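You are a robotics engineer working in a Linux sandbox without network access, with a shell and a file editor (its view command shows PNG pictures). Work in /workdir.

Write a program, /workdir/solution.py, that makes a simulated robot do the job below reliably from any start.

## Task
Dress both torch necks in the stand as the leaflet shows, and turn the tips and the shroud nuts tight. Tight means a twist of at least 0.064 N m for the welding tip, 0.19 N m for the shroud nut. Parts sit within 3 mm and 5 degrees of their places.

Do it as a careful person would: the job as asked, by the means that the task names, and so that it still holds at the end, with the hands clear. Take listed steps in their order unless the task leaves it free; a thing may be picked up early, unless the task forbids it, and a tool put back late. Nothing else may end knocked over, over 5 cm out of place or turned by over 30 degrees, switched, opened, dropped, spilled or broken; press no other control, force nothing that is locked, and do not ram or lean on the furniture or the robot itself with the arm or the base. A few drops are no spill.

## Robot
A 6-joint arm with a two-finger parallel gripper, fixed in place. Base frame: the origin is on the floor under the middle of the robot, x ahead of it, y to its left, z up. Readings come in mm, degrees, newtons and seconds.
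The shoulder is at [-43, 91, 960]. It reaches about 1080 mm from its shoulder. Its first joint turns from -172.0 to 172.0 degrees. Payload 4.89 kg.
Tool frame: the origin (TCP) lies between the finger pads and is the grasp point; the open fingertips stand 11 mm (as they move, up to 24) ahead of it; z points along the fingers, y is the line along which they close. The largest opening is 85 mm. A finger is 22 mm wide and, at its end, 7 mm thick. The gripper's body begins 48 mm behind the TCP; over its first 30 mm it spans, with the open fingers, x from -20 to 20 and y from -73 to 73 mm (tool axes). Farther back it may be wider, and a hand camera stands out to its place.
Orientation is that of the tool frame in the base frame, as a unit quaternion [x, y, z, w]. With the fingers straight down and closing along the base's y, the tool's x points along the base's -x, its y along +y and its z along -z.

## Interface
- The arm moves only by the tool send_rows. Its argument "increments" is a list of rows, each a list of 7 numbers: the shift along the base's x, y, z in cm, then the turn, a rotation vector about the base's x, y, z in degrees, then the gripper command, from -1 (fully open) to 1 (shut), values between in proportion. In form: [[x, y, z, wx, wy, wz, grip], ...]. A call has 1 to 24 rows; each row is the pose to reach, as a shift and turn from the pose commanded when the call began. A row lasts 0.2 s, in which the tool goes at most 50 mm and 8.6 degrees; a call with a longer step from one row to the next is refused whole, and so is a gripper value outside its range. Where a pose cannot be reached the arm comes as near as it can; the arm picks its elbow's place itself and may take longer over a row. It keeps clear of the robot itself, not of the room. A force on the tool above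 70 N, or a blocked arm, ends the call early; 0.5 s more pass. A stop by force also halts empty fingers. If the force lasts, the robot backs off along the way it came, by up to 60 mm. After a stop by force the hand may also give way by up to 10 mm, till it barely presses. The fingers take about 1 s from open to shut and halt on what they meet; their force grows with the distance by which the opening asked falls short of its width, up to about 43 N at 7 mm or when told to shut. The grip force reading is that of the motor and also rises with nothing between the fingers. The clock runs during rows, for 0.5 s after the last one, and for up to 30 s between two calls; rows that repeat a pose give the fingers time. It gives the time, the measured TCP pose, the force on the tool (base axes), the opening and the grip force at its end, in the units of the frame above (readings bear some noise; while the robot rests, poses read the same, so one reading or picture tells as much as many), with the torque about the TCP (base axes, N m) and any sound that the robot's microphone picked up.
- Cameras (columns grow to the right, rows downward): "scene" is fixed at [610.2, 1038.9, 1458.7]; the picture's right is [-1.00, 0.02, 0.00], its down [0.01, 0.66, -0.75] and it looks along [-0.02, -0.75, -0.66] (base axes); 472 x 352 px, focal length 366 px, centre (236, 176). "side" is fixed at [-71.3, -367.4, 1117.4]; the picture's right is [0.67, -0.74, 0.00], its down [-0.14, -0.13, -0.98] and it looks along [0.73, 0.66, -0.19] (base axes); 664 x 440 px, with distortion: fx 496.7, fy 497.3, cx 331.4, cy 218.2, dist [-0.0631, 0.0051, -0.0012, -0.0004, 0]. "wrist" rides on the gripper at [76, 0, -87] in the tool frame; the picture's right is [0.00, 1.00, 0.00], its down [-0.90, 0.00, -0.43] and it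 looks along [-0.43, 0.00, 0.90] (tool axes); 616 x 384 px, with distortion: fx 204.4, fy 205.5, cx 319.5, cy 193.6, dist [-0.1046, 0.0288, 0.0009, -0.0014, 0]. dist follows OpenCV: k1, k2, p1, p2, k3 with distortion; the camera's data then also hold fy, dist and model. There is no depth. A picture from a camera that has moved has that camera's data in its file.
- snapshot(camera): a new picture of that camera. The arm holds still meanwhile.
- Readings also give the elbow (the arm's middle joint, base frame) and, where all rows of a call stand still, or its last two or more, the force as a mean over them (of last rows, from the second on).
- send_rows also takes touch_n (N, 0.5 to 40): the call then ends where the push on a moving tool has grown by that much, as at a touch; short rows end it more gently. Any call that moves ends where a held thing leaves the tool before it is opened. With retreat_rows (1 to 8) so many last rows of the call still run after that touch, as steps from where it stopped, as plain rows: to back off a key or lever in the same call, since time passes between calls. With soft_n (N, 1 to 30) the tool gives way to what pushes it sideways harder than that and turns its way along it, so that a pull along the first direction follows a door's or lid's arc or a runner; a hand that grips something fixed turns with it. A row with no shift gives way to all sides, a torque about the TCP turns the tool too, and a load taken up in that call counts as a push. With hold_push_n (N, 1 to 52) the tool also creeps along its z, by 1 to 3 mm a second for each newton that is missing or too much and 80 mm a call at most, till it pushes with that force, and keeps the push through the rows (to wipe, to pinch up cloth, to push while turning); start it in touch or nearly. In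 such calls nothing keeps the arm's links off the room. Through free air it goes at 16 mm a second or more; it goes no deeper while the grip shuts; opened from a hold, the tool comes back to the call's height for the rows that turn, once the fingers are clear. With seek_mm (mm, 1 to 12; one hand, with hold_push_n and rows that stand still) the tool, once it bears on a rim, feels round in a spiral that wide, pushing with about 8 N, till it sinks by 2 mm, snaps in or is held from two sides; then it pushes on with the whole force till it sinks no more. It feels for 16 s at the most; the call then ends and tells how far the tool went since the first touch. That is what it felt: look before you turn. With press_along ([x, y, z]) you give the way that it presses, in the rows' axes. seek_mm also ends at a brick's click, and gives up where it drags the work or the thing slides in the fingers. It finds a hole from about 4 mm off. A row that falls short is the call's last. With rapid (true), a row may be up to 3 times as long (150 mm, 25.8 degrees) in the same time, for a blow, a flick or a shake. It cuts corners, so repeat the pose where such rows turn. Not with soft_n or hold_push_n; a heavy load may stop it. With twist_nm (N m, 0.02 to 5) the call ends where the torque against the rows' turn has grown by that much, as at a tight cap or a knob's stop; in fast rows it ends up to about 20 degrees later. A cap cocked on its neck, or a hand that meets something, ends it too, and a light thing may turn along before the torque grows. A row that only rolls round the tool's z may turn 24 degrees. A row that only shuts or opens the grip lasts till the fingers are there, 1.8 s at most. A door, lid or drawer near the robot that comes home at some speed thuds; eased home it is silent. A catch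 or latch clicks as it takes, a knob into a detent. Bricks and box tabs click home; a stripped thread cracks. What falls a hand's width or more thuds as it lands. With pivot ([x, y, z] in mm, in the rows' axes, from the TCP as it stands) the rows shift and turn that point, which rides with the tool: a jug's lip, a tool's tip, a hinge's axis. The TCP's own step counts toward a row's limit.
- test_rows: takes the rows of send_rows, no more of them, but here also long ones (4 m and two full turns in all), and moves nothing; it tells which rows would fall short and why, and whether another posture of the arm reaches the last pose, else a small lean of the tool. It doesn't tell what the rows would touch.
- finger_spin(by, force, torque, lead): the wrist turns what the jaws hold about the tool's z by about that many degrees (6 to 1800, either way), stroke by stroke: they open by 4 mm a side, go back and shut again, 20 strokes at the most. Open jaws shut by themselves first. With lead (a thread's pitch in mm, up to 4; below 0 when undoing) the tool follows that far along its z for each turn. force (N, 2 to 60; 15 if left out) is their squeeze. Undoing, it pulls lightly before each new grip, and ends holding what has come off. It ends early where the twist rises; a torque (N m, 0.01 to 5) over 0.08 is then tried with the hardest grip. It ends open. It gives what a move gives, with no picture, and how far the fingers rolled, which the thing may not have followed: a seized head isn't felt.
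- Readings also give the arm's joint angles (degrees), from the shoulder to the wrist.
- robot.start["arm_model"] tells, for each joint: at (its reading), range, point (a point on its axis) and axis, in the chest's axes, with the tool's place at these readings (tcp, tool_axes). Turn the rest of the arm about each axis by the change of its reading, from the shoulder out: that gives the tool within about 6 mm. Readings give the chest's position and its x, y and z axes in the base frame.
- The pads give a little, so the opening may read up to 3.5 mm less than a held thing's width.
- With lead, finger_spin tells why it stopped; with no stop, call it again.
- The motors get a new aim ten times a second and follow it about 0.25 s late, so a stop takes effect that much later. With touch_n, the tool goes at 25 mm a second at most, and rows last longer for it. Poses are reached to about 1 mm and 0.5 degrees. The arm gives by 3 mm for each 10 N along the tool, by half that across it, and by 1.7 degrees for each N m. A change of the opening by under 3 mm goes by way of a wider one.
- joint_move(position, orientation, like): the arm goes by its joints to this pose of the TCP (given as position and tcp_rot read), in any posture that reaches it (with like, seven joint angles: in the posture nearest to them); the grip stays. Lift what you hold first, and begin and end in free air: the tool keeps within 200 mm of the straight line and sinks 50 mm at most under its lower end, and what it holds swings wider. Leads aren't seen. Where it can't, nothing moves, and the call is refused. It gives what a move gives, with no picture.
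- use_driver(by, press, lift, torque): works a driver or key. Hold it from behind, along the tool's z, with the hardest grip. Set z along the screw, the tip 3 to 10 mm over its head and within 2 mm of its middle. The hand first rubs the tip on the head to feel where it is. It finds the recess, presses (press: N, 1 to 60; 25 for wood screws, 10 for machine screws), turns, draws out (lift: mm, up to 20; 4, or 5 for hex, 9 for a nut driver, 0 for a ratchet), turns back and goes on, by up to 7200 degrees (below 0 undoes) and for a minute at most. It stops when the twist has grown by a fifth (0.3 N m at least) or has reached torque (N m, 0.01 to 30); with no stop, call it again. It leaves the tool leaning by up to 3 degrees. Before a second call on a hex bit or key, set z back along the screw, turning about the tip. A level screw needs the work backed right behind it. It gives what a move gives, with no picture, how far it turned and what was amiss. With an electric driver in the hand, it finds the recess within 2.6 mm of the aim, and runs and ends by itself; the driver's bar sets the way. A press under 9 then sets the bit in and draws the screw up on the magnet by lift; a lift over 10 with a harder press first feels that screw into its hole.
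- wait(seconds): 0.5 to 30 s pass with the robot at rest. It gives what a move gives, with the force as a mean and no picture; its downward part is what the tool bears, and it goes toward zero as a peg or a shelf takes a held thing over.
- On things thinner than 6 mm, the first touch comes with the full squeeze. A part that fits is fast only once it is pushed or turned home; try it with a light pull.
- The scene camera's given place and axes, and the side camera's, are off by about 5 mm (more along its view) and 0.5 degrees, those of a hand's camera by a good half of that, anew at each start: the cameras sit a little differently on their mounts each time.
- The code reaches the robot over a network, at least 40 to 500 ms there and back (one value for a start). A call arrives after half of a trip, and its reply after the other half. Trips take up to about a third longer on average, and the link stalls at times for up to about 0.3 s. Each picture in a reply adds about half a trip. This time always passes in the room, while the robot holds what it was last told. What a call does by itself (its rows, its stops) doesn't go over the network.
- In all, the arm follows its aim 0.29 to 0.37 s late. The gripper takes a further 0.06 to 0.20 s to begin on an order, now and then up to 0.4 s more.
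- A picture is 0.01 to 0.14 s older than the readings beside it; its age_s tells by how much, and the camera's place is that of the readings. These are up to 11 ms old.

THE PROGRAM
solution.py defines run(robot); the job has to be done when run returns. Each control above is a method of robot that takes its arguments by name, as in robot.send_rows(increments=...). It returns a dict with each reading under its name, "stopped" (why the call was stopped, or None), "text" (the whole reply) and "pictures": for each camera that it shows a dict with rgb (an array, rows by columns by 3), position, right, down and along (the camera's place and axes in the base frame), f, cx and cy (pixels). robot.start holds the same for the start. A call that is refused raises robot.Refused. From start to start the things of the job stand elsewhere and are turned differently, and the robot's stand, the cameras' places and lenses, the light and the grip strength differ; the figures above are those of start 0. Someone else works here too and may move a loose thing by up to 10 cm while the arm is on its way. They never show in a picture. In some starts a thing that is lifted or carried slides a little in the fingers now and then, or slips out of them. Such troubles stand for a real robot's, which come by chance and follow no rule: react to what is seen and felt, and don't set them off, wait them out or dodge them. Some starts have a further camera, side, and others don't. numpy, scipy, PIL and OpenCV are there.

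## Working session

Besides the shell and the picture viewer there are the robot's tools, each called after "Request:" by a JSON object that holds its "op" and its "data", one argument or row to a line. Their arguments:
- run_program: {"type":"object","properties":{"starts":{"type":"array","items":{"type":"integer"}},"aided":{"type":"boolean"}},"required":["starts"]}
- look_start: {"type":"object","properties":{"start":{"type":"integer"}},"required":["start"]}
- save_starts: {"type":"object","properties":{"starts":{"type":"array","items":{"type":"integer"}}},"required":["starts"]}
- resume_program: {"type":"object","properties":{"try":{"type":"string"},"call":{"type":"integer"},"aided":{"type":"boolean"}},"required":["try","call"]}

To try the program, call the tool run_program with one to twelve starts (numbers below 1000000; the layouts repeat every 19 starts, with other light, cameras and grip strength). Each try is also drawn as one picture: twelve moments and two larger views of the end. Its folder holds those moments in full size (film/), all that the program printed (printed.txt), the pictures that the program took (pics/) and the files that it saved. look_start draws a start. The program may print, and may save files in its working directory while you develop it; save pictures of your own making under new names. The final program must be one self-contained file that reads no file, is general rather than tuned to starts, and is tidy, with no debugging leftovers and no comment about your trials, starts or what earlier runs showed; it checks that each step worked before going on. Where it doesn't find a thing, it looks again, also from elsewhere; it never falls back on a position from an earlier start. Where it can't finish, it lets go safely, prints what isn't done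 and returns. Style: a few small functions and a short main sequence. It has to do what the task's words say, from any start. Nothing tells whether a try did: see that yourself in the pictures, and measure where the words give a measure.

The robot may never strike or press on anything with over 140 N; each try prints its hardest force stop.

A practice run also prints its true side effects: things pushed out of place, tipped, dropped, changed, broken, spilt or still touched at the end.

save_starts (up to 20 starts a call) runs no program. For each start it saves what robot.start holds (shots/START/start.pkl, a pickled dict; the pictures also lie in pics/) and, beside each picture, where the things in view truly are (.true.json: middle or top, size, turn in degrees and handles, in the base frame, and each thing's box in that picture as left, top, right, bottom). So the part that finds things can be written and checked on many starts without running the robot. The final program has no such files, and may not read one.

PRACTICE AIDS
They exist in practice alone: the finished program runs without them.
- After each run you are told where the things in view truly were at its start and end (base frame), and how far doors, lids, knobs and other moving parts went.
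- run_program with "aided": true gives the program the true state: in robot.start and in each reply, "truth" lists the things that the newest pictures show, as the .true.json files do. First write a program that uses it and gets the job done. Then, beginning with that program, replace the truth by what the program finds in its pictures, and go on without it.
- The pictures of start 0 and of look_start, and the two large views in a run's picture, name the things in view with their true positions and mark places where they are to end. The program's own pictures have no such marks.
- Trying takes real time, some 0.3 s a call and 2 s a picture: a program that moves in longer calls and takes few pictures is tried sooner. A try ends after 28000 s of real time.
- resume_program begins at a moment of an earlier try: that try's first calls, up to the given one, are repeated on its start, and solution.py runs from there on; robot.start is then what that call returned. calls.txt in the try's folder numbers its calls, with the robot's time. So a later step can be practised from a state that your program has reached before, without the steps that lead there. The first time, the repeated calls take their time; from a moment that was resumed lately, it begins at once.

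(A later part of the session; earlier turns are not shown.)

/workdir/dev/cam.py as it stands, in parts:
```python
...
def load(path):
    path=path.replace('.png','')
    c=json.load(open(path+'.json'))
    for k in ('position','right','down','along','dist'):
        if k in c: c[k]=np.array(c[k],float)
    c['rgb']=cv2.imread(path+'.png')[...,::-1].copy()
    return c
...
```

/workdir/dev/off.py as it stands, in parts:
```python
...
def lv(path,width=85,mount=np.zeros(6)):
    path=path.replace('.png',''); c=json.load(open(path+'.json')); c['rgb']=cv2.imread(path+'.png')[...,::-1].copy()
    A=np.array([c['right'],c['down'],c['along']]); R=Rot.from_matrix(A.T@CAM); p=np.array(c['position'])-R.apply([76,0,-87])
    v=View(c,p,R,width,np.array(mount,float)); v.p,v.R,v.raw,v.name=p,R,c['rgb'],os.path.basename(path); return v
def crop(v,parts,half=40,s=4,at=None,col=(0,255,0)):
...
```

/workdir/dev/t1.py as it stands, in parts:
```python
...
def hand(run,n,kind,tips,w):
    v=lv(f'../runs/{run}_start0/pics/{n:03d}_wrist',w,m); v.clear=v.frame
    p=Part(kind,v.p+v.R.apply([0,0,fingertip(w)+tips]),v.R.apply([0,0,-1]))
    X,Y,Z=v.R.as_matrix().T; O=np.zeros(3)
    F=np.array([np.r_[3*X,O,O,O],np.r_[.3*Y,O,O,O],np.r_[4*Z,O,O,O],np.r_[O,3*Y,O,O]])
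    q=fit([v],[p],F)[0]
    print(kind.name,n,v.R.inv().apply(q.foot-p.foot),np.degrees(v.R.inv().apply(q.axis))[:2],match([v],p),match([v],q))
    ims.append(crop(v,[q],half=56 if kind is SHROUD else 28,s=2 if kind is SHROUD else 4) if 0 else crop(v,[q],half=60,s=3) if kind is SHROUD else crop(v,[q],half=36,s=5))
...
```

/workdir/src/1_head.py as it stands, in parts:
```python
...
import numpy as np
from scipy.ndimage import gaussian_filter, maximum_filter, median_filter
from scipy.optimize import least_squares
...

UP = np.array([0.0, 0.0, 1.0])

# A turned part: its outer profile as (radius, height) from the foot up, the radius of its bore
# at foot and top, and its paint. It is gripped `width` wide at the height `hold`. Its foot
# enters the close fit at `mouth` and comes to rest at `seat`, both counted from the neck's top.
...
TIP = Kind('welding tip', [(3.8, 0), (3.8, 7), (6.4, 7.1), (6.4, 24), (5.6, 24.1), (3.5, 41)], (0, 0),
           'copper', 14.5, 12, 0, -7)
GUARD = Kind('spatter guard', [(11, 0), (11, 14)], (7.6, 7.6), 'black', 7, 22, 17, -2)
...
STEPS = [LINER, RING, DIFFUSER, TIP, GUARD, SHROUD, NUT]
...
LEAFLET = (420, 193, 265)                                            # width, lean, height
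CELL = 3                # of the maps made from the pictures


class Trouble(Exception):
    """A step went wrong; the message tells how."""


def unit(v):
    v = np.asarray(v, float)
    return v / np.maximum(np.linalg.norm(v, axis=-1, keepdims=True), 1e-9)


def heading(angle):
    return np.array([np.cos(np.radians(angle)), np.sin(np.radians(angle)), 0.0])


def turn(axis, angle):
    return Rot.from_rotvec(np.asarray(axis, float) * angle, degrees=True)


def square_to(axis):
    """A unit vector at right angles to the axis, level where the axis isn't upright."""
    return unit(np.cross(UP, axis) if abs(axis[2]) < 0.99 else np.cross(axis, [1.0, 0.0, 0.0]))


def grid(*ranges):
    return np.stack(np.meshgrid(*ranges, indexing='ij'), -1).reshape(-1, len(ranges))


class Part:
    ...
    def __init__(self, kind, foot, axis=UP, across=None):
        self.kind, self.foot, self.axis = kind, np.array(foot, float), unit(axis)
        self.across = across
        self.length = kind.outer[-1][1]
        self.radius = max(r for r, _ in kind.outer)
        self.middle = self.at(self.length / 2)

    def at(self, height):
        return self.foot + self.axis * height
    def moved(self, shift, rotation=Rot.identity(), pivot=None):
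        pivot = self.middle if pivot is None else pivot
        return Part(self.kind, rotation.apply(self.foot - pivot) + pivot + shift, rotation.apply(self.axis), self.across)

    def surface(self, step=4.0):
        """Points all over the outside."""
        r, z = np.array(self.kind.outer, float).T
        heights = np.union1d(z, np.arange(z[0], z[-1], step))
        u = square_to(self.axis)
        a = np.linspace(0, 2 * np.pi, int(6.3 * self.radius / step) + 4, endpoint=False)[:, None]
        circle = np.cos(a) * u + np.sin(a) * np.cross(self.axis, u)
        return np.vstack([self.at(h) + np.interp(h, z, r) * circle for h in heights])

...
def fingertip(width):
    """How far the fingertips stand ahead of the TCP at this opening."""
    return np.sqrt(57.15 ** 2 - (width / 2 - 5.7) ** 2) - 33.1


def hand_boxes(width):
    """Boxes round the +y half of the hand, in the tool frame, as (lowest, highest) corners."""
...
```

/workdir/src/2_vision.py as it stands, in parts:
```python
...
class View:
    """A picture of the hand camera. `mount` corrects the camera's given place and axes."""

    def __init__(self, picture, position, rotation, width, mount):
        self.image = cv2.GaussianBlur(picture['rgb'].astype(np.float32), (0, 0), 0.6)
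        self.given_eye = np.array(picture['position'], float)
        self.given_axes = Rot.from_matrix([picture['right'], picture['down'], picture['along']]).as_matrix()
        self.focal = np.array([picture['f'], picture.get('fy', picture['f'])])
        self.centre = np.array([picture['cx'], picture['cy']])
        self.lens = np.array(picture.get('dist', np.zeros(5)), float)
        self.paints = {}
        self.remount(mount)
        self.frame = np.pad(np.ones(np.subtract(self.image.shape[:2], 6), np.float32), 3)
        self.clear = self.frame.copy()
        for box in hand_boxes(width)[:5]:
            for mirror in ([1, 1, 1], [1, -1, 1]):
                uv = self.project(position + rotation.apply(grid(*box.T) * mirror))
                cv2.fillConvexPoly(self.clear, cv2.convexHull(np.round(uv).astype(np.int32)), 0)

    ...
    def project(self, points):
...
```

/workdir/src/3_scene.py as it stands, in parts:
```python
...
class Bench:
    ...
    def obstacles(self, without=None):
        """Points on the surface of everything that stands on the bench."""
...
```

```bash
cd /workdir; tail -32 runs/010_start0/log.txt | cut -c1-260; ls runs/010_start0 runs/013_start40; tail -30 runs/009_start0/log.txt | cut -c1-200
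```

```text
8839 turn 202.5 [820.2, 239.8, 902.7] F [0.16, -0.08, 0.28] M [-0.04, -0.01, 0.09] w 13.6 42.9 j6 39.3 
  CURVE 39.3 (np.float64(0.056), np.float64(0.015)) 13.6 
8848 turn 210.1 [820.2, 239.8, 902.7] F [0.04, -0.05, 0.1] M [-0.01, 0.02, 0.02] w 13.6 42.4 j6 44.4 
  CURVE 44.4 (np.float64(0.016), np.float64(0.008)) 13.6 [(890.0, 0.0)]
8859 turn 218.0 [820.2, 239.8, 902.6] F [0.14, -0.16, 0.32] M [0.0, -0.01, 0.04] w 13.6 43.2 j6 49.5 
  CURVE 49.5 (np.float64(-0.006), np.float64(0.023)) 13.6 
8867 turn 225.5 [820.2, 239.8, 902.6] F [0.17, -0.23, 0.11] M [-0.03, -0.04, -0.06] w 13.1 42.5 j6 54.5 
  CURVE 54.5 (np.float64(-0.096), np.float64(0.024)) 13.1 [(890.0, 0.0)]
8876 turn 233.4 [819.9, 240.1, 902.6] F [-1.58, -2.06, -0.1] M [-0.01, 0.04, -0.1] w 13.0 42.3 j6 59.8 
  CURVE 59.8 (np.float64(-0.13), np.float64(0.014)) 13.0 
8884 turn 241.0 [820.2, 239.8, 902.6] F [-2.68, -1.54, 0.37] M [0.01, 0.07, -0.11] w 12.3 42.5 j6 64.6 
  CURVE 64.6 (np.float64(-0.096), np.float64(0.005)) 12.3 [(890.0, 0.0)]
8895 turn 248.9 [820.2, 239.5, 902.6] F [0.4, -1.59, 0.27] M [0.0, -0.01, 0.19] w 12.1 42.8 j6 69.1 
  CURVE 69.1 (np.float64(0.114), np.float64(0.019)) 12.1 
8904 turn 256.5 [820.0, 239.8, 902.6] F [-0.34, -2.99, 0.28] M [-0.05, 0.0, 0.37] w 12.4 42.4 j6 73.8 
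  CURVE 73.8 (np.float64(0.344), np.float64(0.012)) 12.4 [(890.0, 0.0)]
8912 turn 264.4 [820.1, 240.3, 902.5] F [0.17, 0.12, 0.03] M [0.06, -0.01, 0.33] w 12.7 42.8 j6 78.9 
  CURVE 78.9 (np.float64(0.3), np.float64(0.023)) 12.7 
8920 turn 272.1 [820.1, 240.2, 902.5] F [0.05, 0.27, 0.07] M [0.01, 0.01, 0.25] w 13.5 42.9 j6 84.2 
  CURVE 84.2 (np.float64(0.228), np.float64(0.019)) 13.5 [(890.0, 0.0)]
8929 turn 280.0 [820.1, 240.2, 902.5] F [0.33, 0.18, -0.16] M [0.02, 0.01, 0.22] w 13.5 42.7 j6 89.0 
  CURVE 89.0 (np.float64(0.18), np.float64(0.026)) 13.5 
8936 turn 287.6 [820.1, 240.2, 902.5] F [-0.2, 0.07, 0.11] M [-0.02, 0.02, 0.14] w 13.5 42.9 j6 94.2 
  CURVE 94.2 (np.float64(0.126), np.float64(0.027)) 13.5 [(890.0, 0.0)]
8945 turn 295.4 [820.1, 240.3, 902.5] F [0.42, -0.1, -0.04] M [-0.01, 0.0, 0.11] w 13.5 42.2 j6 99.5 
  CURVE 99.5 (np.float64(0.052), np.float64(0.022)) 13.5 
8952 turn 303.1 [820.1, 240.3, 902.4] F [0.09, -0.08, -0.1] M [0.01, -0.01, 0.09] w 13.5 42.8 j6 104.5 
  CURVE 104.5 (np.float64(0.026), np.float64(0.016)) 13.5 [(890.0, 0.0)]
8961 turn 311.0 [820.3, 240.4, 902.5] F [-3.12, -0.24, -0.07] M [0.0, -0.05, 0.0] w 13.5 43.3 j6 109.7 
  CURVE 109.7 (np.float64(-0.044), np.float64(0.024)) 13.5 
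8968 turn 318.8 [820.4, 240.5, 902.5] F [-2.82, 0.26, 0.11] M [-0.03, 0.03, -0.06] w 13.2 42.2 j6 114.7 
  CURVE 114.7 (np.float64(-0.086), np.float64(0.014)) 13.2 [(890.0, 0.0)]
runs/010_start0:
calls.txt
film
film.png
log.txt
pics
printed.txt
solution.py

runs/013_start40:
calls.txt
ev.txt
film
film.png
log.txt
pics
printed.txt
solution.py
shut 227.2 [623.0, 613.6, 767.1] F [-0.02, 0.03, 0.1] M [-0.02, 0.0, -0.01] w 21.7 42.9 j6 38.1 
lift 230.4 [622.8, 613.9, 822.1] F [0.0, 0.09, 0.1] M [0.0, 0.01, -0.01] w 21.7 43.0 j6 38.1 
jm 234.1 [820.4, 238.1, 970.0] F [-0.2, -0.3, -0.2] M [0.03, -0.03, 0.01] w 21.7 43.0 j6 7.7 
over guard 237.1 [819.6, 240.5, 943.4] F [-0.7, 0.2, -0.4] M [-0.01, -0.01, -0.01] w 21.7 42.1 j6 7.7 
in 242.7 [820.0, 240.1, 901.4] F [-0.3, 0.0, 0.6] M [-0.02, 0.02, -0.01] w 21.7 43.3 j6 7.7 
open 244.6 [819.9, 240.1, 901.5] F [0.14, 0.26, 0.09] M [0.0, 0.0, -0.03] w 36.5 0.3 j6 7.7 
[([820.0, 240.0, 881.0], 160.0, 0, [874.0, 888.0]), ([854.0, 538.0, 747.0], -115.0, 0, [740.0, 754.0])]
jm 251.2 [636.7, 157.7, 989.9] F [-0.7, -1.0, -0.9] M [-0.01, -0.02, 0.02] w 45.7 0.0 j6 2.2 
down shroud 256.1 [636.9, 158.4, 793.6] F [-0.1, 0.6, 0.3] M [0.02, -0.02, 0.0] w 45.7 0.1 j6 2.2 
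shut 258.6 [636.9, 158.4, 793.6] F [0.0, 0.1, 0.19] M [-0.02, -0.02, -0.05] w 28.5 42.5 j6 2.2 
lift 261.9 [637.4, 157.3, 848.5] F [-0.31, 0.03, -1.16] M [-0.01, 0.01, 0.03] w 28.5 43.3 j6 2.2 
jm 265.8 [819.9, 240.2, 990.0] F [-0.3, 0.6, -1.7] M [0.0, -0.01, 0.0] w 28.5 42.4 j6 7.7 
over shroud 268.4 [819.2, 240.0, 969.6] F [0.0, 0.3, -1.9] M [-0.02, 0.04, 0.02] w 28.5 42.7 j6 7.7 
in 278.5 [819.7, 239.8, 893.8] F [0.5, -0.8, 4.7] M [-0.02, 0.03, -0.02] w 28.5 42.7 j6 7.8 
open 280.8 [819.8, 239.7, 893.7] F [0.09, 0.0, 0.04] M [0.0, -0.01, -0.02] w 45.5 0.1 j6 7.7 
[([658.0, 51.0, 776.0], 113.0, 0, [740.0, 813.0]), ([819.0, 240.0, 876.0], 103.0, 0, [840.0, 913.0])]
jm 287.4 [709.9, 238.3, 980.7] F [0.6, -0.3, 0.3] M [-0.04, 0.01, 0.0] w 57.5 0.0 j6 8.8 
down nut 292.3 [710.4, 238.5, 764.5] F [0.1, -0.1, 0.4] M [0.01, -0.01, 0.01] w 57.5 0.0 j6 8.9 
shut 294.4 [710.4, 238.4, 764.7] F [-0.23, -0.04, 1.54] M [0.07, 0.0, 0.0] w 40.7 41.6 j6 8.8 
lift 297.6 [709.9, 238.2, 818.9] F [0.17, 0.14, -0.24] M [0.02, -0.01, 0.01] w 40.7 41.4 j6 8.8 
jm 301.4 [820.0, 240.2, 980.1] F [0.4, 0.0, -0.8] M [0.02, -0.02, -0.02] w 40.7 41.5 j6 7.7 
over nut 305.1 [819.7, 239.3, 942.6] F [0.4, 0.9, -0.8] M [0.02, -0.02, -0.02] w 40.7 41.9 j6 7.7 
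in 315.8 [819.8, 240.3, 864.8] F [-0.9, 0.2, 1.6] M [0.0, -0.02, 0.04] w 40.7 41.8 j6 7.8 stopped in row 20: the force on the tool changed by as much as was asked; the commanded pose now lies on the r
[([819.0, 240.0, 848.0], -173.0, 0, [840.0, 855.0]), ([867.0, -111.0, 748.0], -176.0, 0, [740.0, 755.0])]
spin {'by': 720, 'force': 15, 'torque': 0.07, 'lead': 1.5} 347.8 [819.6, 240.1, 864.8] F [0.05, 0.09, 0.11] M [0.03, 0.01, -0.01] w 61.0 0.1 j6 37.2 fingers rolled: 257.0|strokes: 4|stopped: the twist
[([820.0, 240.0, 845.0], -79.0, 0, [837.0, 852.0]), ([867.0, -111.0, 748.0], -176.0, 0, [740.0, 755.0])]
spin {'by': 720, 'force': 15, 'torque': 0.07, 'lead': 1.5} 379.2 [820.0, 239.9, 864.8] F [0.07, -0.15, 0.21] M [-0.02, 0.04, -0.01] w 61.0 0.1 j6 58.6 fingers rolled: 114.0|strokes: 4|stopped: the twi
[([820.0, 240.0, 844.0], 141.0, 0, [837.0, 852.0]), ([867.0, -111.0, 748.0], -176.0, 0, [740.0, 755.0])]
spin {'by': 720, 'force': 15, 'torque': 0.07, 'lead': 1.5} 395.5 [820.1, 240.0, 864.8] F [0.22, -0.08, 0.1] M [-0.01, -0.02, 0.02] w 61.0 0.0 j6 98.5 fingers rolled: 34.0|strokes: 2|stopped: the twist
[([820.0, 240.0, 844.0], 100.0, 0, [836.0, 851.0]), ([867.0, -111.0, 748.0], -176.0, 0, [740.0, 755.0])]
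```

```bash
cd /workdir; python3 - <<'E'
import pickle,glob
for f in sorted(glob.glob('shots/*/start.pkl')):
    s=pickle.load(open(f,'rb')); print(f,s['chest position'],s['chest axes'][0],s['arm_model']['point'][0],s['position'],s['joint angles'],list(s['pictures']))
E
grep -h -o "stopped[^|]*" runs/*/log.txt | sed 's/row [0-9]*/row N/' | sort | uniq -c; grep -h "felt\|left the" runs/013*/ev.txt | head -3; cat runs/013_start40/ev.txt | head -30 | cut -c1-220
```

```text
shots/0/start.pkl [0.0, -0.1, 960.0] [1.0, 0.0, 0.0] [60.0, 0.0, 0.0] [225.1, 389.0, 1122.7] [48.5, -12.4, 0.0, 103.9, 91.5, 90.0, 48.5] ['scene', 'wrist', 'side']
shots/1/start.pkl [0.1, 0.0, 959.9] [1.0, 0.0, 0.0] [60.0, 0.0, 0.0] [481.2, -263.6, 1059.4] [-47.7, -0.6, 0.0, 102.9, 102.3, 90.0, -47.7] ['scene', 'wrist', 'side']
shots/10/start.pkl [-0.1, 0.1, 960.1] [1.0, 0.0, 0.0] [60.0, 0.0, 0.0] [490.3, -48.4, 1046.2] [-24.4, -9.4, 0.0, 112.8, 103.5, 90.0, -24.5] ['scene', 'wrist', 'side']
shots/11/start.pkl [0.0, 0.0, 960.0] [1.0, 0.0, 0.0] [60.0, 0.0, 0.0] [558.9, 44.2, 1077.6] [-10.5, -0.6, 0.0, 100.2, 99.7, 90.0, -10.4] ['scene', 'wrist', 'side']
shots/12/start.pkl [-0.1, -0.0, 960.1] [1.0, 0.0, 0.0] [60.0, 0.0, 0.0] [617.0, 123.4, 1070.6] [-1.1, 9.3, 0.0, 90.5, 99.8, 90.0, -1.1] ['scene', 'wrist', 'side']
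shots/13/start.pkl [-0.1, 0.2, 960.0] [1.0, 0.0, 0.0] [60.0, 0.0, 0.0] [342.1, 516.1, 1114.1] [48.2, 11.0, 0.0, 82.1, 93.1, 90.0, 48.2] ['scene', 'wrist', 'side']
shots/14/start.pkl [0.1, 0.1, 960.1] [1.0, 0.0, 0.0] [60.0, 0.0, 0.0] [390.8, 313.3, 1045.7] [26.3, -6.1, 0.0, 110.1, 104.0, 90.0, 26.3] ['scene', 'wrist', 'side']
shots/15/start.pkl [0.1, -0.1, 960.1] [1.0, 0.0, 0.0] [60.0, 0.0, 0.0] [555.2, 189.6, 1060.4] [6.3, 4.0, 0.0, 98.0, 102.0, 90.0, 6.3] ['scene', 'wrist', 'side']
shots/16/start.pkl [0.0, 0.1, 960.0] [1.0, 0.0, 0.0] [60.0, 0.0, 0.0] [492.4, -147.8, 1089.8] [-35.9, -7.0, 0.0, 104.3, 97.3, 90.0, -35.9] ['scene', 'wrist', 'side']
shots/17/start.pkl [-0.0, 0.1, 960.0] [1.0, 0.0004, 0.0] [60.0, 0.0, 0.0] [450.2, -155.0, 1047.0] [-40.3, -11.4, 0.0, 114.3, 103.0, 90.0, -40.3] ['scene', 'wrist', 'side']
shots/18/start.pkl [0.1, -0.0, 960.1] [1.0, 0.0, 0.0] [60.0, 0.0, 0.0] [596.1, 126.3, 1070.4] [-0.8, 6.6, 0.0, 93.7, 100.2, 90.0, -0.8] ['scene', 'wrist', 'side']
shots/2/start.pkl [-0.0, 0.0, 959.9] [1.0, 0.0, 0.0] [60.0, 0.0, 0.0] [544.4, 133.5, 1058.0] [-0.1, 0.2, 0.0, 102.3, 102.5, 90.0, -0.1] ['scene', 'wrist', 'side']
shots/3/start.pkl [0.0, 0.1, 959.8] [1.0, 0.0, 0.0] [60.0, 0.0, 0.0] [537.8, 353.6, 1085.1] [23.5, 12.2, 0.0, 84.9, 97.2, 90.0, 23.5] ['scene', 'wrist', 'side']
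shots/4/start.pkl [-0.0, 0.1, 960.0] [1.0, 0.0, 0.0] [60.0, 0.0, 0.0] [409.0, 237.1, 1105.2] [15.7, -12.4, 0.0, 106.5, 94.2, 90.0, 15.7] ['scene', 'wrist', 'side']
shots/5/start.pkl [0.2, 0.1, 959.9] [1.0, 0.0, 0.0] [60.0, 0.0, 0.0] [559.9, -69.2, 1073.1] [-23.3, 0.1, 0.0, 100.1, 100.3, 90.0, -23.3] ['scene', 'wrist', 'side']
shots/6/start.pkl [-0.1, 0.1, 960.0] [1.0, 0.0, 0.0] [60.0, 0.0, 0.0] [572.1, 291.4, 1123.0] [16.5, 11.1, 0.0, 80.7, 91.8, 90.0, 16.5] ['scene', 'wrist', 'side']
shots/7/start.pkl [0.0, 0.1, 960.0] [1.0, 0.0, 0.0] [60.0, 0.0, 0.0] [273.0, 345.7, 1060.3] [39.1, -13.9, 0.0, 114.2, 100.3, 90.0, 39.1] ['scene', 'wrist', 'side']
shots/8/start.pkl [-0.0, 0.1, 960.0] [1.0, 0.0, 0.0] [60.0, 0.0, 0.0] [444.0, -329.2, 1105.4] [-56.0, -0.3, 0.0, 95.8, 95.5, 90.0, -56.0] ['scene', 'wrist', 'side']
shots/9/start.pkl [-0.0, 0.1, 959.9] [1.0, 0.0, 0.0] [60.0, 0.0, 0.0] [303.0, 352.4, 1041.9] [37.2, -10.0, 0.0, 114.0, 104.0, 90.0, 37.1] ['scene', 'wrist', 'side']
     11 stopped in row N: the force on the tool changed by as much as was asked; the commanded pose now lies on the row's line, as far along as the tool got
      1 stopped in row N: the force on the tool changed by as much as was asked; the commanded pose now lies on the row's line, as far along as the tool got 72.0
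      5 stopped in row N: the held thing left the tool; the commanded pose is now the measured one
      9 stopped: the twist at the wrist rose to the torque asked for
STOP 1 257.9 [772.2, 264.2, 974.8] 0.0 0.2, -40.2]|elbow: [320.6, 55.3, 1296.0]|joints allow a turn about the tool's z of: [210.0, -130.0]|chest position: [0.2, 0.1, 960.0]|chest axes: [[1.0, 0.0, 0.0], [0.0, 1.0, 0.0], [0.0, 0.0, 1.0]]|heard: thud|stopped in row 5: the held thing left the tool; the commanded pose is now the measured one
STOP 3 106.1 [755.3, 401.0, 975.1] 0.0 8, -69.8]|elbow: [342.7, 108.7, 1260.4]|joints allow a turn about the tool's z of: [240.0, -100.0]|chest position: [0.0, -0.1, 960.1]|chest axes: [[1.0, 0.0, 0.0], [0.0, 1.0, 0.0], [0.0, 0.0, 1.0]]|heard: thud|stopped in row 5: the held thing left the tool; the commanded pose is now the measured one
STOP 2 158.0 [547.0, 273.0, 974.5] 0.0 |elbow: [137.2, 29.1, 1377.4]|joints allow a turn about the tool's z of: [130.0, -220.0]|chest position: [-0.4, -0.2, 960.1]|chest axes: [[1.0, 0.0001, 0.0004], [-0.0001, 1.0, 0.0001], [-0.0004, -0.0001, 1.0]]|stopped in row 2: the held thing left the tool; the commanded pose is now the measured one
## welding tip ([715.0, 94.0, 802.0], 2.0, 0) t 0.9
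  ok 1 [ 0. -1. -1.] 0 11.9 11.9
  SLID 4 [2. 0. 1.] 0 11.9 11.9
## welding tip ([717.0, 49.0, 802.0], 2.0, 0) t 29.3
  SLID 1 [ 1.  1. -2.] 0 12.0 12.0
  SLID 4 [ 1.  1. -2.] 0 12.0 12.0
## insulator ring ([502.0, 624.0, 747.0], 33.0, 0) t 54.2
  SLID 1 [ 0. -2. -0.] 0 21.4 21.2
  ok 4 [ 1.  0. -1.] 0 21.4 21.2
## insulator ring ([636.0, 569.0, 747.0], 140.0, 0) t 83.0
  ok 1 [-1.  1. -0.] 0 22.1 22.1
  ok 4 [-1.  0.  0.] 0 22.1 22.1
## gas diffuser ([823.0, 322.0, 750.0], 72.0, 0) t 109.2
  SLID 1 [-1. -1. -2.] 0 21.4 21.4
  ok 4 [-1.  0. -1.] 0 21.4 21.4
## gas diffuser ([493.0, 379.0, 750.0], 27.0, 0) t 136.8
  SLID 1 [-2.  0. -1.] 0 21.2 21.2
  SLID 4 [2. 0. 1.] 0 21.2 21.2
## spatter guard ([545.0, 354.0, 747.0], -63.0, 0) t 163.3
  ok 1 [0. 0. 1.] 0 21.5 21.5
  SLID 4 [-2.  1.  2.] 0 21.5 21.5
## gas shroud ([630.0, 154.0, 776.0], 93.0, 0) t 188.9
  ok 1 [1. 1. 0.] 0 28.7 28.7
  SLID 4 [-1. -2.  0.] 0 28.7 28.7
## gas shroud ([785.0, 43.0, 776.0], -113.0, 0) t 215.5
  ok 1 [-1.  0.  0.] 0 28.7 28.7
  SLID 4 [-1.  0.  2.] 0 28.7 28.7
## shroud nut ([771.0, 265.0, 748.0], -88.0, 0) t 241.9
STOP 1 257.9 [772.2, 264.2, 974.8] 0.0 0.2, -40.2]|elbow: [320.6, 55.3, 1296.0]|joints allow a turn about the tool's z of: [210.0, -130.0]|chest position: [0.2, 0.1, 960.0]|chest axes: [[1.0, 0.0, 0.0], [0.0, 1.0, 0.0], 
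 now [([849.0, 192.0, 747.0], -165.0, 180), ([527.0, 228.0, 748.0], -137.0, 0)]
```

```bash
cd /workdir; cat > src/4_arm.py <<'E'
# ---------------------------------------------------------------- moving

def joints(pose, base):
    """A pose in terms like the arm's joints: swing, the wrist's reach and height, pitch, yaw and roll."""
    x, y, z = pose.at([0, 0, -TOOL_LENGTH]) - base
    reach = np.sqrt(max(x * x + y * y - WRIST_OFFSET ** 2, 0))
    swing = np.degrees(np.arctan2(y, x) - np.arctan2(WRIST_OFFSET, reach))
    return np.r_[swing, reach, z, (turn(UP, -swing) * pose.rotation * DOWN).as_euler('YXZ', degrees=True)]


def pose_at(values, base):
    """The inverse of `joints`."""
    swing = turn(UP, values[0])
    rotation = swing * Rot.from_euler('YXZ', values[3:], degrees=True) * DOWN
    return Pose(base + swing.apply([values[1], WRIST_OFFSET, values[2]]) + rotation.apply(UP * TOOL_LENGTH), rotation)


def arm_line(pose, base):
    """Points along the arm's middle from the wrist to the elbow; None where the pose is out of reach."""
    swing, reach, height, pitch, yaw, roll = joints(pose, base)
    wrist = np.array([reach, WRIST_OFFSET, height])
    bend = wrist - WRIST_LENGTH * turn([0, 1, 0], pitch).apply([1, 0, 0])
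    end = bend * [1, 0, 1]
    span = np.linalg.norm(end)
    if not (200 < span < UPPER_ARM + FOREARM - 9 and reach > 230 and abs(roll) < 160 and pose.rotation.apply(UP)[2] < -0.3):
        return None
    lift = np.degrees(np.arccos((UPPER_ARM ** 2 + span ** 2 - FOREARM ** 2) / (2 * UPPER_ARM * span)))
    elbow = turn([0, 1, 0], -lift).apply(unit(end) * UPPER_ARM)
    line = np.vstack([np.linspace(wrist, bend, 3), np.linspace(bend, end, 4), np.linspace(end, elbow, 9)])
    return base + turn(UP, swing).apply(line)


def hand_overlap(cloud, pose, boxes, margin):
    """How far boxes in the hand must rise to pass over all points, with a margin to the sides."""
    axes = pose.rotation.as_matrix()
    up = np.where(np.abs(axes[2]) < 1e-6, 1e-6, axes[2])
    grown = np.vstack([boxes, boxes * [1, -1, 1]])
    grown = np.sort(grown, axis=1) + margin * np.sqrt(1 - np.minimum(up ** 2, 1)) * [[-1], [1]]
    near = cloud[np.linalg.norm(cloud[:, :2] - pose.at([0, 0, -130])[:2], axis=1) < 130 + margin + 160 * np.hypot(*up[:2])]
    crossings = (((near - pose.position) @ axes)[:, None, None] - grown) / up
    enters, leaves = crossings.min(2).max(-1), crossings.max(2).min(-1)
    return leaves[enters < leaves].max(initial=-np.inf)


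def arm_overlap(cloud, line, floor):
    """How far the arm must rise to stay clear of all points and of the bench top."""
    room = ARM_RADIUS ** 2 - ((cloud[:, None, :2] - line[:, :2]) ** 2).sum(-1)
    rises = (cloud[:, None, 2] + np.sqrt(np.abs(room)) - line[:, 2])[room > 0]
    return rises.max(initial=floor + ARM_RADIUS - line[:, 2].min())


def lowest(pose, boxes):
    """The height of the lowest corner of boxes in the hand."""
    corners = np.vstack([grid(*box.T) for box in boxes])
    return pose.at(np.vstack([corners, corners * [1, -1, 1]]))[:, 2].min()


class Arm:
    """The robot, with its commanded pose and opening, and the part in its fingers (in the tool frame)."""

    def __init__(self, robot):
        self.robot, self.reading = robot, robot.start
        self.base = np.add(robot.start['chest position'], robot.start['arm_model']['point'][0])
        self.pose, self.opening, self.held = self.measured, 85, None
        self.mount = np.zeros(6)

    @property
    def measured(self):
        return Pose(np.array(self.reading['position']), Rot.from_quat(self.reading['tcp_rot']))

    @property
    def force(self):
        return np.array(self.reading.get('mean force', self.reading['contact_force']))

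    def note(self, reading, pose=None):
        """Keeps a reading and the pose now commanded, and notices a part that has left the fingers."""
        self.reading = reading
        self.pose = self.measured if pose is None or reading['stopped'] else pose
        if self.held and reading['grip_width'] < self.held.kind.width / 2:
            lost, self.held = self.held, None
            raise Trouble(f'the {lost.kind.name} slipped out of the fingers', self.pose.position)
        return not reading['stopped']

    def follow(self, poses, **options):
        """Goes through the poses, one in each row. False where something stopped the hand."""
        for first in range(0, len(poses), 20):
            batch = poses[first:first + 20]
            rows = [[*(pose.position - self.pose.position) / 10,
                     *(pose.rotation * self.pose.rotation.inv()).as_rotvec(degrees=True),
                     1 - self.opening / 42.5] for pose in batch]
            if not self.note(self.robot.send_rows(increments=np.array(rows).tolist(), **options), batch[-1]):
                return False
        return True

    def rise_to(self, height, step=20, **options):
        """Goes straight up or down."""
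        change = height - self.pose.position[2]
        steps = np.linspace(0, change, int(np.ceil(abs(change) / step)) + 1)[1:]
        return self.follow([self.pose.shifted(UP * z) for z in steps], **options)

    def settle(self, pose):
        """A short move by the joints, which ends more exactly than rows do."""
        self.note(self.robot.joint_move(position=pose.position.tolist(), orientation=pose.rotation.as_quat().tolist(),
                                        like=self.reading['joint angles']), pose)

    def rest(self):
        self.note(self.robot.wait(seconds=0.5), self.pose)

    def open(self, width):
        self.held, self.opening = None, width
        self.follow([self.pose] * 2)

    def shut(self):
        self.open(0)
        return self.reading['grip_width']

    def look(self):
        self.rest()
        picture = self.robot.snapshot(camera='wrist')['pictures']['wrist']
        return View(picture, self.measured, self.reading['grip_width'], self.mount)

    def overlap(self, pose, cloud, floor, boxes, margin):
        """How far hand and arm must rise from a pose to be clear of all points."""
        line = arm_line(pose, self.base)
        return max(hand_overlap(cloud, pose, boxes, margin), -np.inf if line is None else arm_overlap(cloud, line, floor))

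    def travel(self, goal, bench):
        """Goes over everything on the bench to a pose. A held part is carried low, so that it can't fall far."""
        boxes, cloud = hand_boxes(self.reading['grip_width']), bench.obstacles()
        if self.held:
            boxes = np.vstack([boxes, [[self.held.surface().min(0), self.held.surface().max(0)]]])
        start, end = joints(self.pose, self.base), joints(goal, self.base)
        count = int(np.linalg.norm((end - start) * [14, 1, 1, 5, 5, 3.5]) / (22 if self.held else 26)) + 2
        poses = [pose_at(values, self.base) for values in np.linspace(start, end, count)]
        floor = bench.height + (25 if self.held else 60)
        heights = np.array([pose.position[2] + max(self.overlap(pose, cloud, bench.height, boxes, 18) + 14,
                                                   floor - lowest(pose, boxes)) for pose in poses])
        heights[[0, -1]] = np.maximum(heights[[0, -1]], [self.pose.position[2], goal.position[2]])
        heights = np.minimum(np.maximum.accumulate(heights), np.maximum.accumulate(heights[::-1])[::-1])
        heights = (heights - 25 * np.abs(np.arange(count)[:, None] - np.arange(count))).max(1)
        route = [pose.shifted(UP * (z - pose.position[2])) for pose, z in zip(poses, heights)]
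        if not (self.rise_to(heights[0]) and self.follow(route[1:] + route[-1:]) and self.rise_to(goal.position[2])):
            raise Trouble('the hand was stopped on its way', self.pose.position)

    def look_at(self, point, distance, roll, bench, tilt=0):
        """A view of a point from above, with the hand rolled and tilted outward, further where it is far."""
        bearing = np.degrees(np.arctan2(*(point - self.base)[1::-1]))
        for pitch in range(tilt, 70, 5):
            rotation = turn(heading(bearing - 90), pitch) * turn(UP, bearing - 10 + roll) * DOWN
            pose = Pose(point - rotation.apply(UP * distance), rotation)
            rise = self.overlap(pose, bench.obstacles(), bench.height, hand_boxes(self.opening), 8) + 8
            pose = pose.shifted(UP * max(rise, 0))
            if arm_line(pose, self.base) is not None:
                self.travel(pose, bench)
                return self.look()
        raise Trouble('a place to look at is out of reach')


E
python3 - <<'E'
p='/workdir/src/1_head.py'; s=open(p).read()
s=s.replace("from scipy.ndimage import gaussian_filter, maximum_filter, median_filter","from scipy.ndimage import gaussian_filter, maximum_filter")
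s=s.replace("UP = np.array([0.0, 0.0, 1.0])\n","""UP = np.array([0.0, 0.0, 1.0])
DOWN = Rot.from_quat([0, 1, 0, 0])      # the fingers straight down
UPPER_ARM, FOREARM, WRIST_OFFSET, WRIST_LENGTH, TOOL_LENGTH, ARM_RADIUS = 425, 392, 134, 100, 242, 62
""")
s=s.replace('''class Trouble(Exception):
    """A step went wrong; the message tells how."""
''','''class Trouble(Exception):
    """A step went wrong. `place` tells where things may since have moved."""

    def __init__(self, message, place=None):
        super().__init__(message)
        self.place = place


class Pose(namedtuple('Pose', 'position rotation')):
    """A pose of the tool frame."""

    def at(self, points):
        return self.position + self.rotation.apply(points)

    def shifted(self, shift):
        return Pose(self.position + shift, self.rotation)

    def inverse(self):
        return Pose(-self.rotation.inv().apply(self.position), self.rotation.inv())
''')
s=s.replace('''    def surface(self, step=4.0):''','''    def carried(self, pose):
        """The part, taken from the frame of a pose into the base frame."""
        return self.moved(pose.position, pose.rotation, np.zeros(3))

    def surface(self, step=4.0):''')
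s=s.replace("'copper', 14.5, 12, 0, -7)","'copper', 18, 12, 0, -7)")
open(p,'w').write(s)
p='/workdir/src/2_vision.py'; s=open(p).read()
s=s.replace("def __init__(self, picture, position, rotation, width, mount):","def __init__(self, picture, pose, width, mount):")
s=s.replace("self.project(position + rotation.apply(grid(*box.T) * mirror))","self.project(pose.at(grid(*box.T) * mirror))")
s=s.replace("        self.paints = {}\n","        self.pose, self.paints = pose, {}\n")
open(p,'w').write(s)
p='/workdir/dev/off.py'; s=open(p).read()
s=s.replace("View(c,p,R,width","View(c,Pose(p,R),width")
open(p,'w').write(s)
E
```

```text
(no output)
```

```bash
cd /workdir; sed -i 's/turn(UP, bearing - 10 + roll) \* DOWN/turn(UP, bearing + roll) * DOWN/' src/4_arm.py; cat > src/5_plan.py <<'E'
# ---------------------------------------------------------------- choosing a grip

def hand_rotations(part, lean):
    """All the ways round a part in which the fingers close across it and lean from its axis by an angle."""
    across = square_to(part.axis) if part.across is None else part.across
    for spin in range(0, 360, 15 if part.across is None else 60):
        y = turn(part.axis, spin).apply(across)
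        z = turn(y, lean).apply(-part.axis)
        if z[2] < -0.3 and abs(y[2]) < 0.3:
            yield Rot.from_matrix(np.array([np.cross(y, z), y, z]).T)


def lean_of(held):
    return np.degrees(np.arctan2(held.axis[0], -held.axis[2]))


def grip_pose(part, rotation, floor):
    """The hand's pose with the pads' ends on the part, raised so far that they stay off the floor."""
    kind = part.kind
    pad = [-7 * rotation.inv().apply(UP)[0], 0, fingertip(kind.width) - 4.5]
    pose = Pose(part.at(kind.hold) - rotation.apply(pad), rotation)
    return pose.shifted(UP * max(0, floor + 1.5 - lowest(pose, hand_boxes(kind.width)[:1])))


def free_poses(arm, bench, options, cloud, width):
    """Of (cost, pose) options, the poses that the arm reaches and that stay clear, easy and roomy ones first."""
    now, boxes = joints(arm.pose, arm.base), hand_boxes(width)
    ranked = [(cost + crowding + 0.03 * abs(joints(pose, arm.base)[5] - now[5]), margin, pose) for cost, pose in options
              if all(arm_line(pose.shifted(UP * rise), arm.base) is not None for rise in (0, 70))
              and lowest(pose, boxes) > bench.height
              for margin, crowding in ((12, 0), (6, 12), (3, 35), (1, 80))]
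    for _, margin, pose in sorted(ranked, key=lambda option: option[0]):
        if arm.overlap(pose, cloud, bench.height, boxes, margin) <= 0:
            yield pose


def set_down_pose(arm, bench, held, goals, cloud):
    """The hand's pose that brings the held part to one of the goals, or None."""
    options = [(0, Pose(goal.foot - rotation.apply(held.foot), rotation))
               for goal in goals for rotation in hand_rotations(goal, lean_of(held))]
    return next(free_poses(arm, bench, options, cloud, held.kind.width + OPENING), None)


def plan(arm, bench, part, goals, goal_cloud):
    """The hand's poses for taking a part and for setting it down at one of the goals."""
    swing = np.degrees(np.arccos(np.clip(part.axis @ goals[0].axis, -1, 1)))
    easiest = 5 * round(max(swing / 2, 180 - 45 if part.axis[2] < -0.7 else 0) / 5)
    ends = [part] + ([part.moved(0, turn(UP, 180))] if part.symmetric and swing > 45 else [])
    options = {}
    for end in ends:
        floor = end.surface()[:, 2].min()
        for lean in np.unique(np.outer([-1, 1], easiest + np.arange(-20, 41, 10 if easiest else 5))):
            for rotation in hand_rotations(end, lean):
                pose = grip_pose(end, rotation, floor)
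                options[id(pose)] = abs(abs(lean) - easiest), pose, end
    for pick in free_poses(arm, bench, [option[:2] for option in options.values()], bench.obstacles(part), part.kind.width + OPENING):
        held = options[id(pick)][2].carried(pick.inverse())
        put = set_down_pose(arm, bench, held, goals, goal_cloud)
        if put:
            return Grip(pick, held, put)
    raise Trouble(f'there is no room to grip the {part.kind.name}')


E
python3 - <<'E'
p='/workdir/src/1_head.py'; s=open(p).read()
s=s.replace("CELL = 3 ","OPENING = 12            # the fingers open this much wider than a part\nCELL = 3 ")
s=s.replace("        self.middle = self.at(self.length / 2)\n","        self.middle = self.at(self.length / 2)\n        self.symmetric = kind.bore[0] == kind.bore[1] > 0\n")
s=s.replace("class Trouble(","Grip = namedtuple('Grip', 'pick held put')      # the hand's poses at both ends, and the part in the tool frame\n\n\nclass Trouble(")
open(p,'w').write(s)
E
cd dev; cat > t9.py <<'E'
# planner on the true layouts
from off import *
import pickle,time
K={k.name:k for k in STEPS}
class Rb: pass
def true_bench(s):
    T={}
    for f in sorted(glob.glob(f'../shots/{s}/pics/*.true.json')+glob.glob(f'../shots/{s}/*.true.json')):
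        j=json.load(open(f)); j=j if isinstance(j,list) else j.get('things',j)
        for t in j:
            c=t.get('centre',t.get('middle')); T[(t['name'],round(c[0]/9),round(c[1]/9))]=t
    return list(T.values())
print(*true_bench(0),sep='\n')
E
python3 t9.py | cut -c1-250; ls ../shots/0 ../shots/0/pics; cat lay.py | head -30
```

```text
{'name': 'neck liner', 'centre': [783.0, 133.0, 772.0], 'size': [8.0, 8.0, 56.0], 'yaw': -100.0, 'tilt': 0, 'foot_top_z': [744.0, 800.0]}
{'name': 'insulator ring', 'centre': [703.0, 456.0, 747.0], 'size': [22.0, 22.0, 14.0], 'yaw': -88.0, 'tilt': 0, 'foot_top_z': [740.0, 754.0], 'box': [336, 282, 343, 290]}
{'name': 'gas diffuser', 'centre': [823.0, 457.0, 750.0], 'size': [22.0, 22.0, 20.0], 'yaw': 125.0, 'tilt': 0, 'foot_top_z': [740.0, 760.0], 'box': [335, 305, 342, 314]}
{'name': 'spatter guard', 'centre': [623.0, 614.0, 747.0], 'size': [22.0, 22.0, 14.0], 'yaw': 158.0, 'tilt': 0, 'foot_top_z': [740.0, 754.0]}
{'name': 'gas shroud', 'centre': [658.0, 51.0, 776.0], 'size': [32.0, 32.0, 73.0], 'yaw': 113.0, 'tilt': 0, 'foot_top_z': [740.0, 813.0]}
{'name': 'neck liner', 'centre': [776.0, 89.0, 772.0], 'size': [8.0, 8.0, 56.0], 'yaw': -100.0, 'tilt': 0, 'foot_top_z': [744.0, 800.0]}
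{'name': 'insulator ring', 'centre': [579.0, 495.0, 747.0], 'size': [22.0, 22.0, 14.0], 'yaw': -117.0, 'tilt': 0, 'foot_top_z': [740.0, 754.0], 'box': [351, 253, 359, 262]}
{'name': 'gas diffuser', 'centre': [909.0, 380.0, 750.0], 'size': [22.0, 22.0, 20.0], 'yaw': -148.0, 'tilt': 0, 'foot_top_z': [740.0, 760.0], 'box': [314, 320, 320, 328]}
{'name': 'spatter guard', 'centre': [854.0, 538.0, 747.0], 'size': [22.0, 22.0, 14.0], 'yaw': -115.0, 'tilt': 0, 'foot_top_z': [740.0, 754.0], 'box': [357, 310, 363, 317]}
{'name': 'gas shroud', 'centre': [637.0, 158.0, 776.0], 'size': [32.0, 32.0, 73.0], 'yaw': 102.0, 'tilt': 0, 'foot_top_z': [740.0, 813.0], 'box': [235, 265, 253, 291]}
{'name': 'welding tip', 'centre': [768.0, 44.0, 802.0], 'size': [14.0, 12.0, 41.0], 'yaw': -10.0, 'tilt': 0, 'foot_top_z': [781.0, 822.0], 'box': [212, 306, 218, 315]}
{'name': 'shroud nut', 'centre': [710.0, 238.0, 748.0], 'size': [41.0, 41.0, 15.0], 'yaw': -173.0, 'tilt': 0, 'foot_top_z': [740.0, 755.0], 'box': [267, 281, 280, 293]}
{'name': 'welding tip', 'centre': [760.0, 0.0, 802.0], 'size': [14.0, 12.0, 41.0], 'yaw': -10.0, 'tilt': 0, 'foot_top_z': [781.0, 822.0]}
{'name': 'shroud nut', 'centre': [867.0, -111.0, 748.0], 'size': [41.0, 41.0, 15.0], 'yaw': -176.0, 'tilt': 0, 'foot_top_z': [740.0, 755.0]}
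../shots/0:
pics
start.pkl

../shots/0/pics:
000_scene.json
000_scene.png
000_scene.true.json
000_side.json
000_side.png
000_side.true.json
000_wrist.json
000_wrist.png
000_wrist.true.json
import pickle, json, numpy as np, cv2
from cam import *
def truth(s):
    T={}
    d=pickle.load(open(f'../shots/{s}/start.pkl','rb'))
    for c in d['pictures']:
        for t in json.load(open(f'../shots/{s}/pics/000_{c}.true.json'))['things']:
            T[(t['name'],tuple(t['centre']))]=t
    return d,list(T.values())
if __name__=='__main__':
    ims=[]
    for s in range(19):
        d,T=truth(s)
        a=np.array(d['arm_model']['point'][0][:2])
        r=sorted([(round(float(np.linalg.norm(np.array(t['centre'][:2])-a))),t['name'][:9]) for t in T])
        L=[t for t in T if t['name'] not in('neck liner','welding tip','tip holder')]
        md=min(np.linalg.norm(np.subtract(u['centre'][:2],v['centre'][:2])) for i,u in enumerate(L) for v in L[:i])
        print(s,a,r[0],r[-3:],round(md), 'y',min(t['centre'][1] for t in T),max(t['centre'][1] for t in T))
        c=d['pictures']['scene']
        ims.append(plane_view(c,[0,0,742],[0,-1,0],[-1,0,0],(-850,850),(-1350,-300),0.28))
    ims.append(np.zeros_like(ims[0]))
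    cv2.imwrite('/tmp/a.png',np.vstack([np.hstack(ims[i:i+4]) for i in range(0,20,4)])[...,::-1])
```

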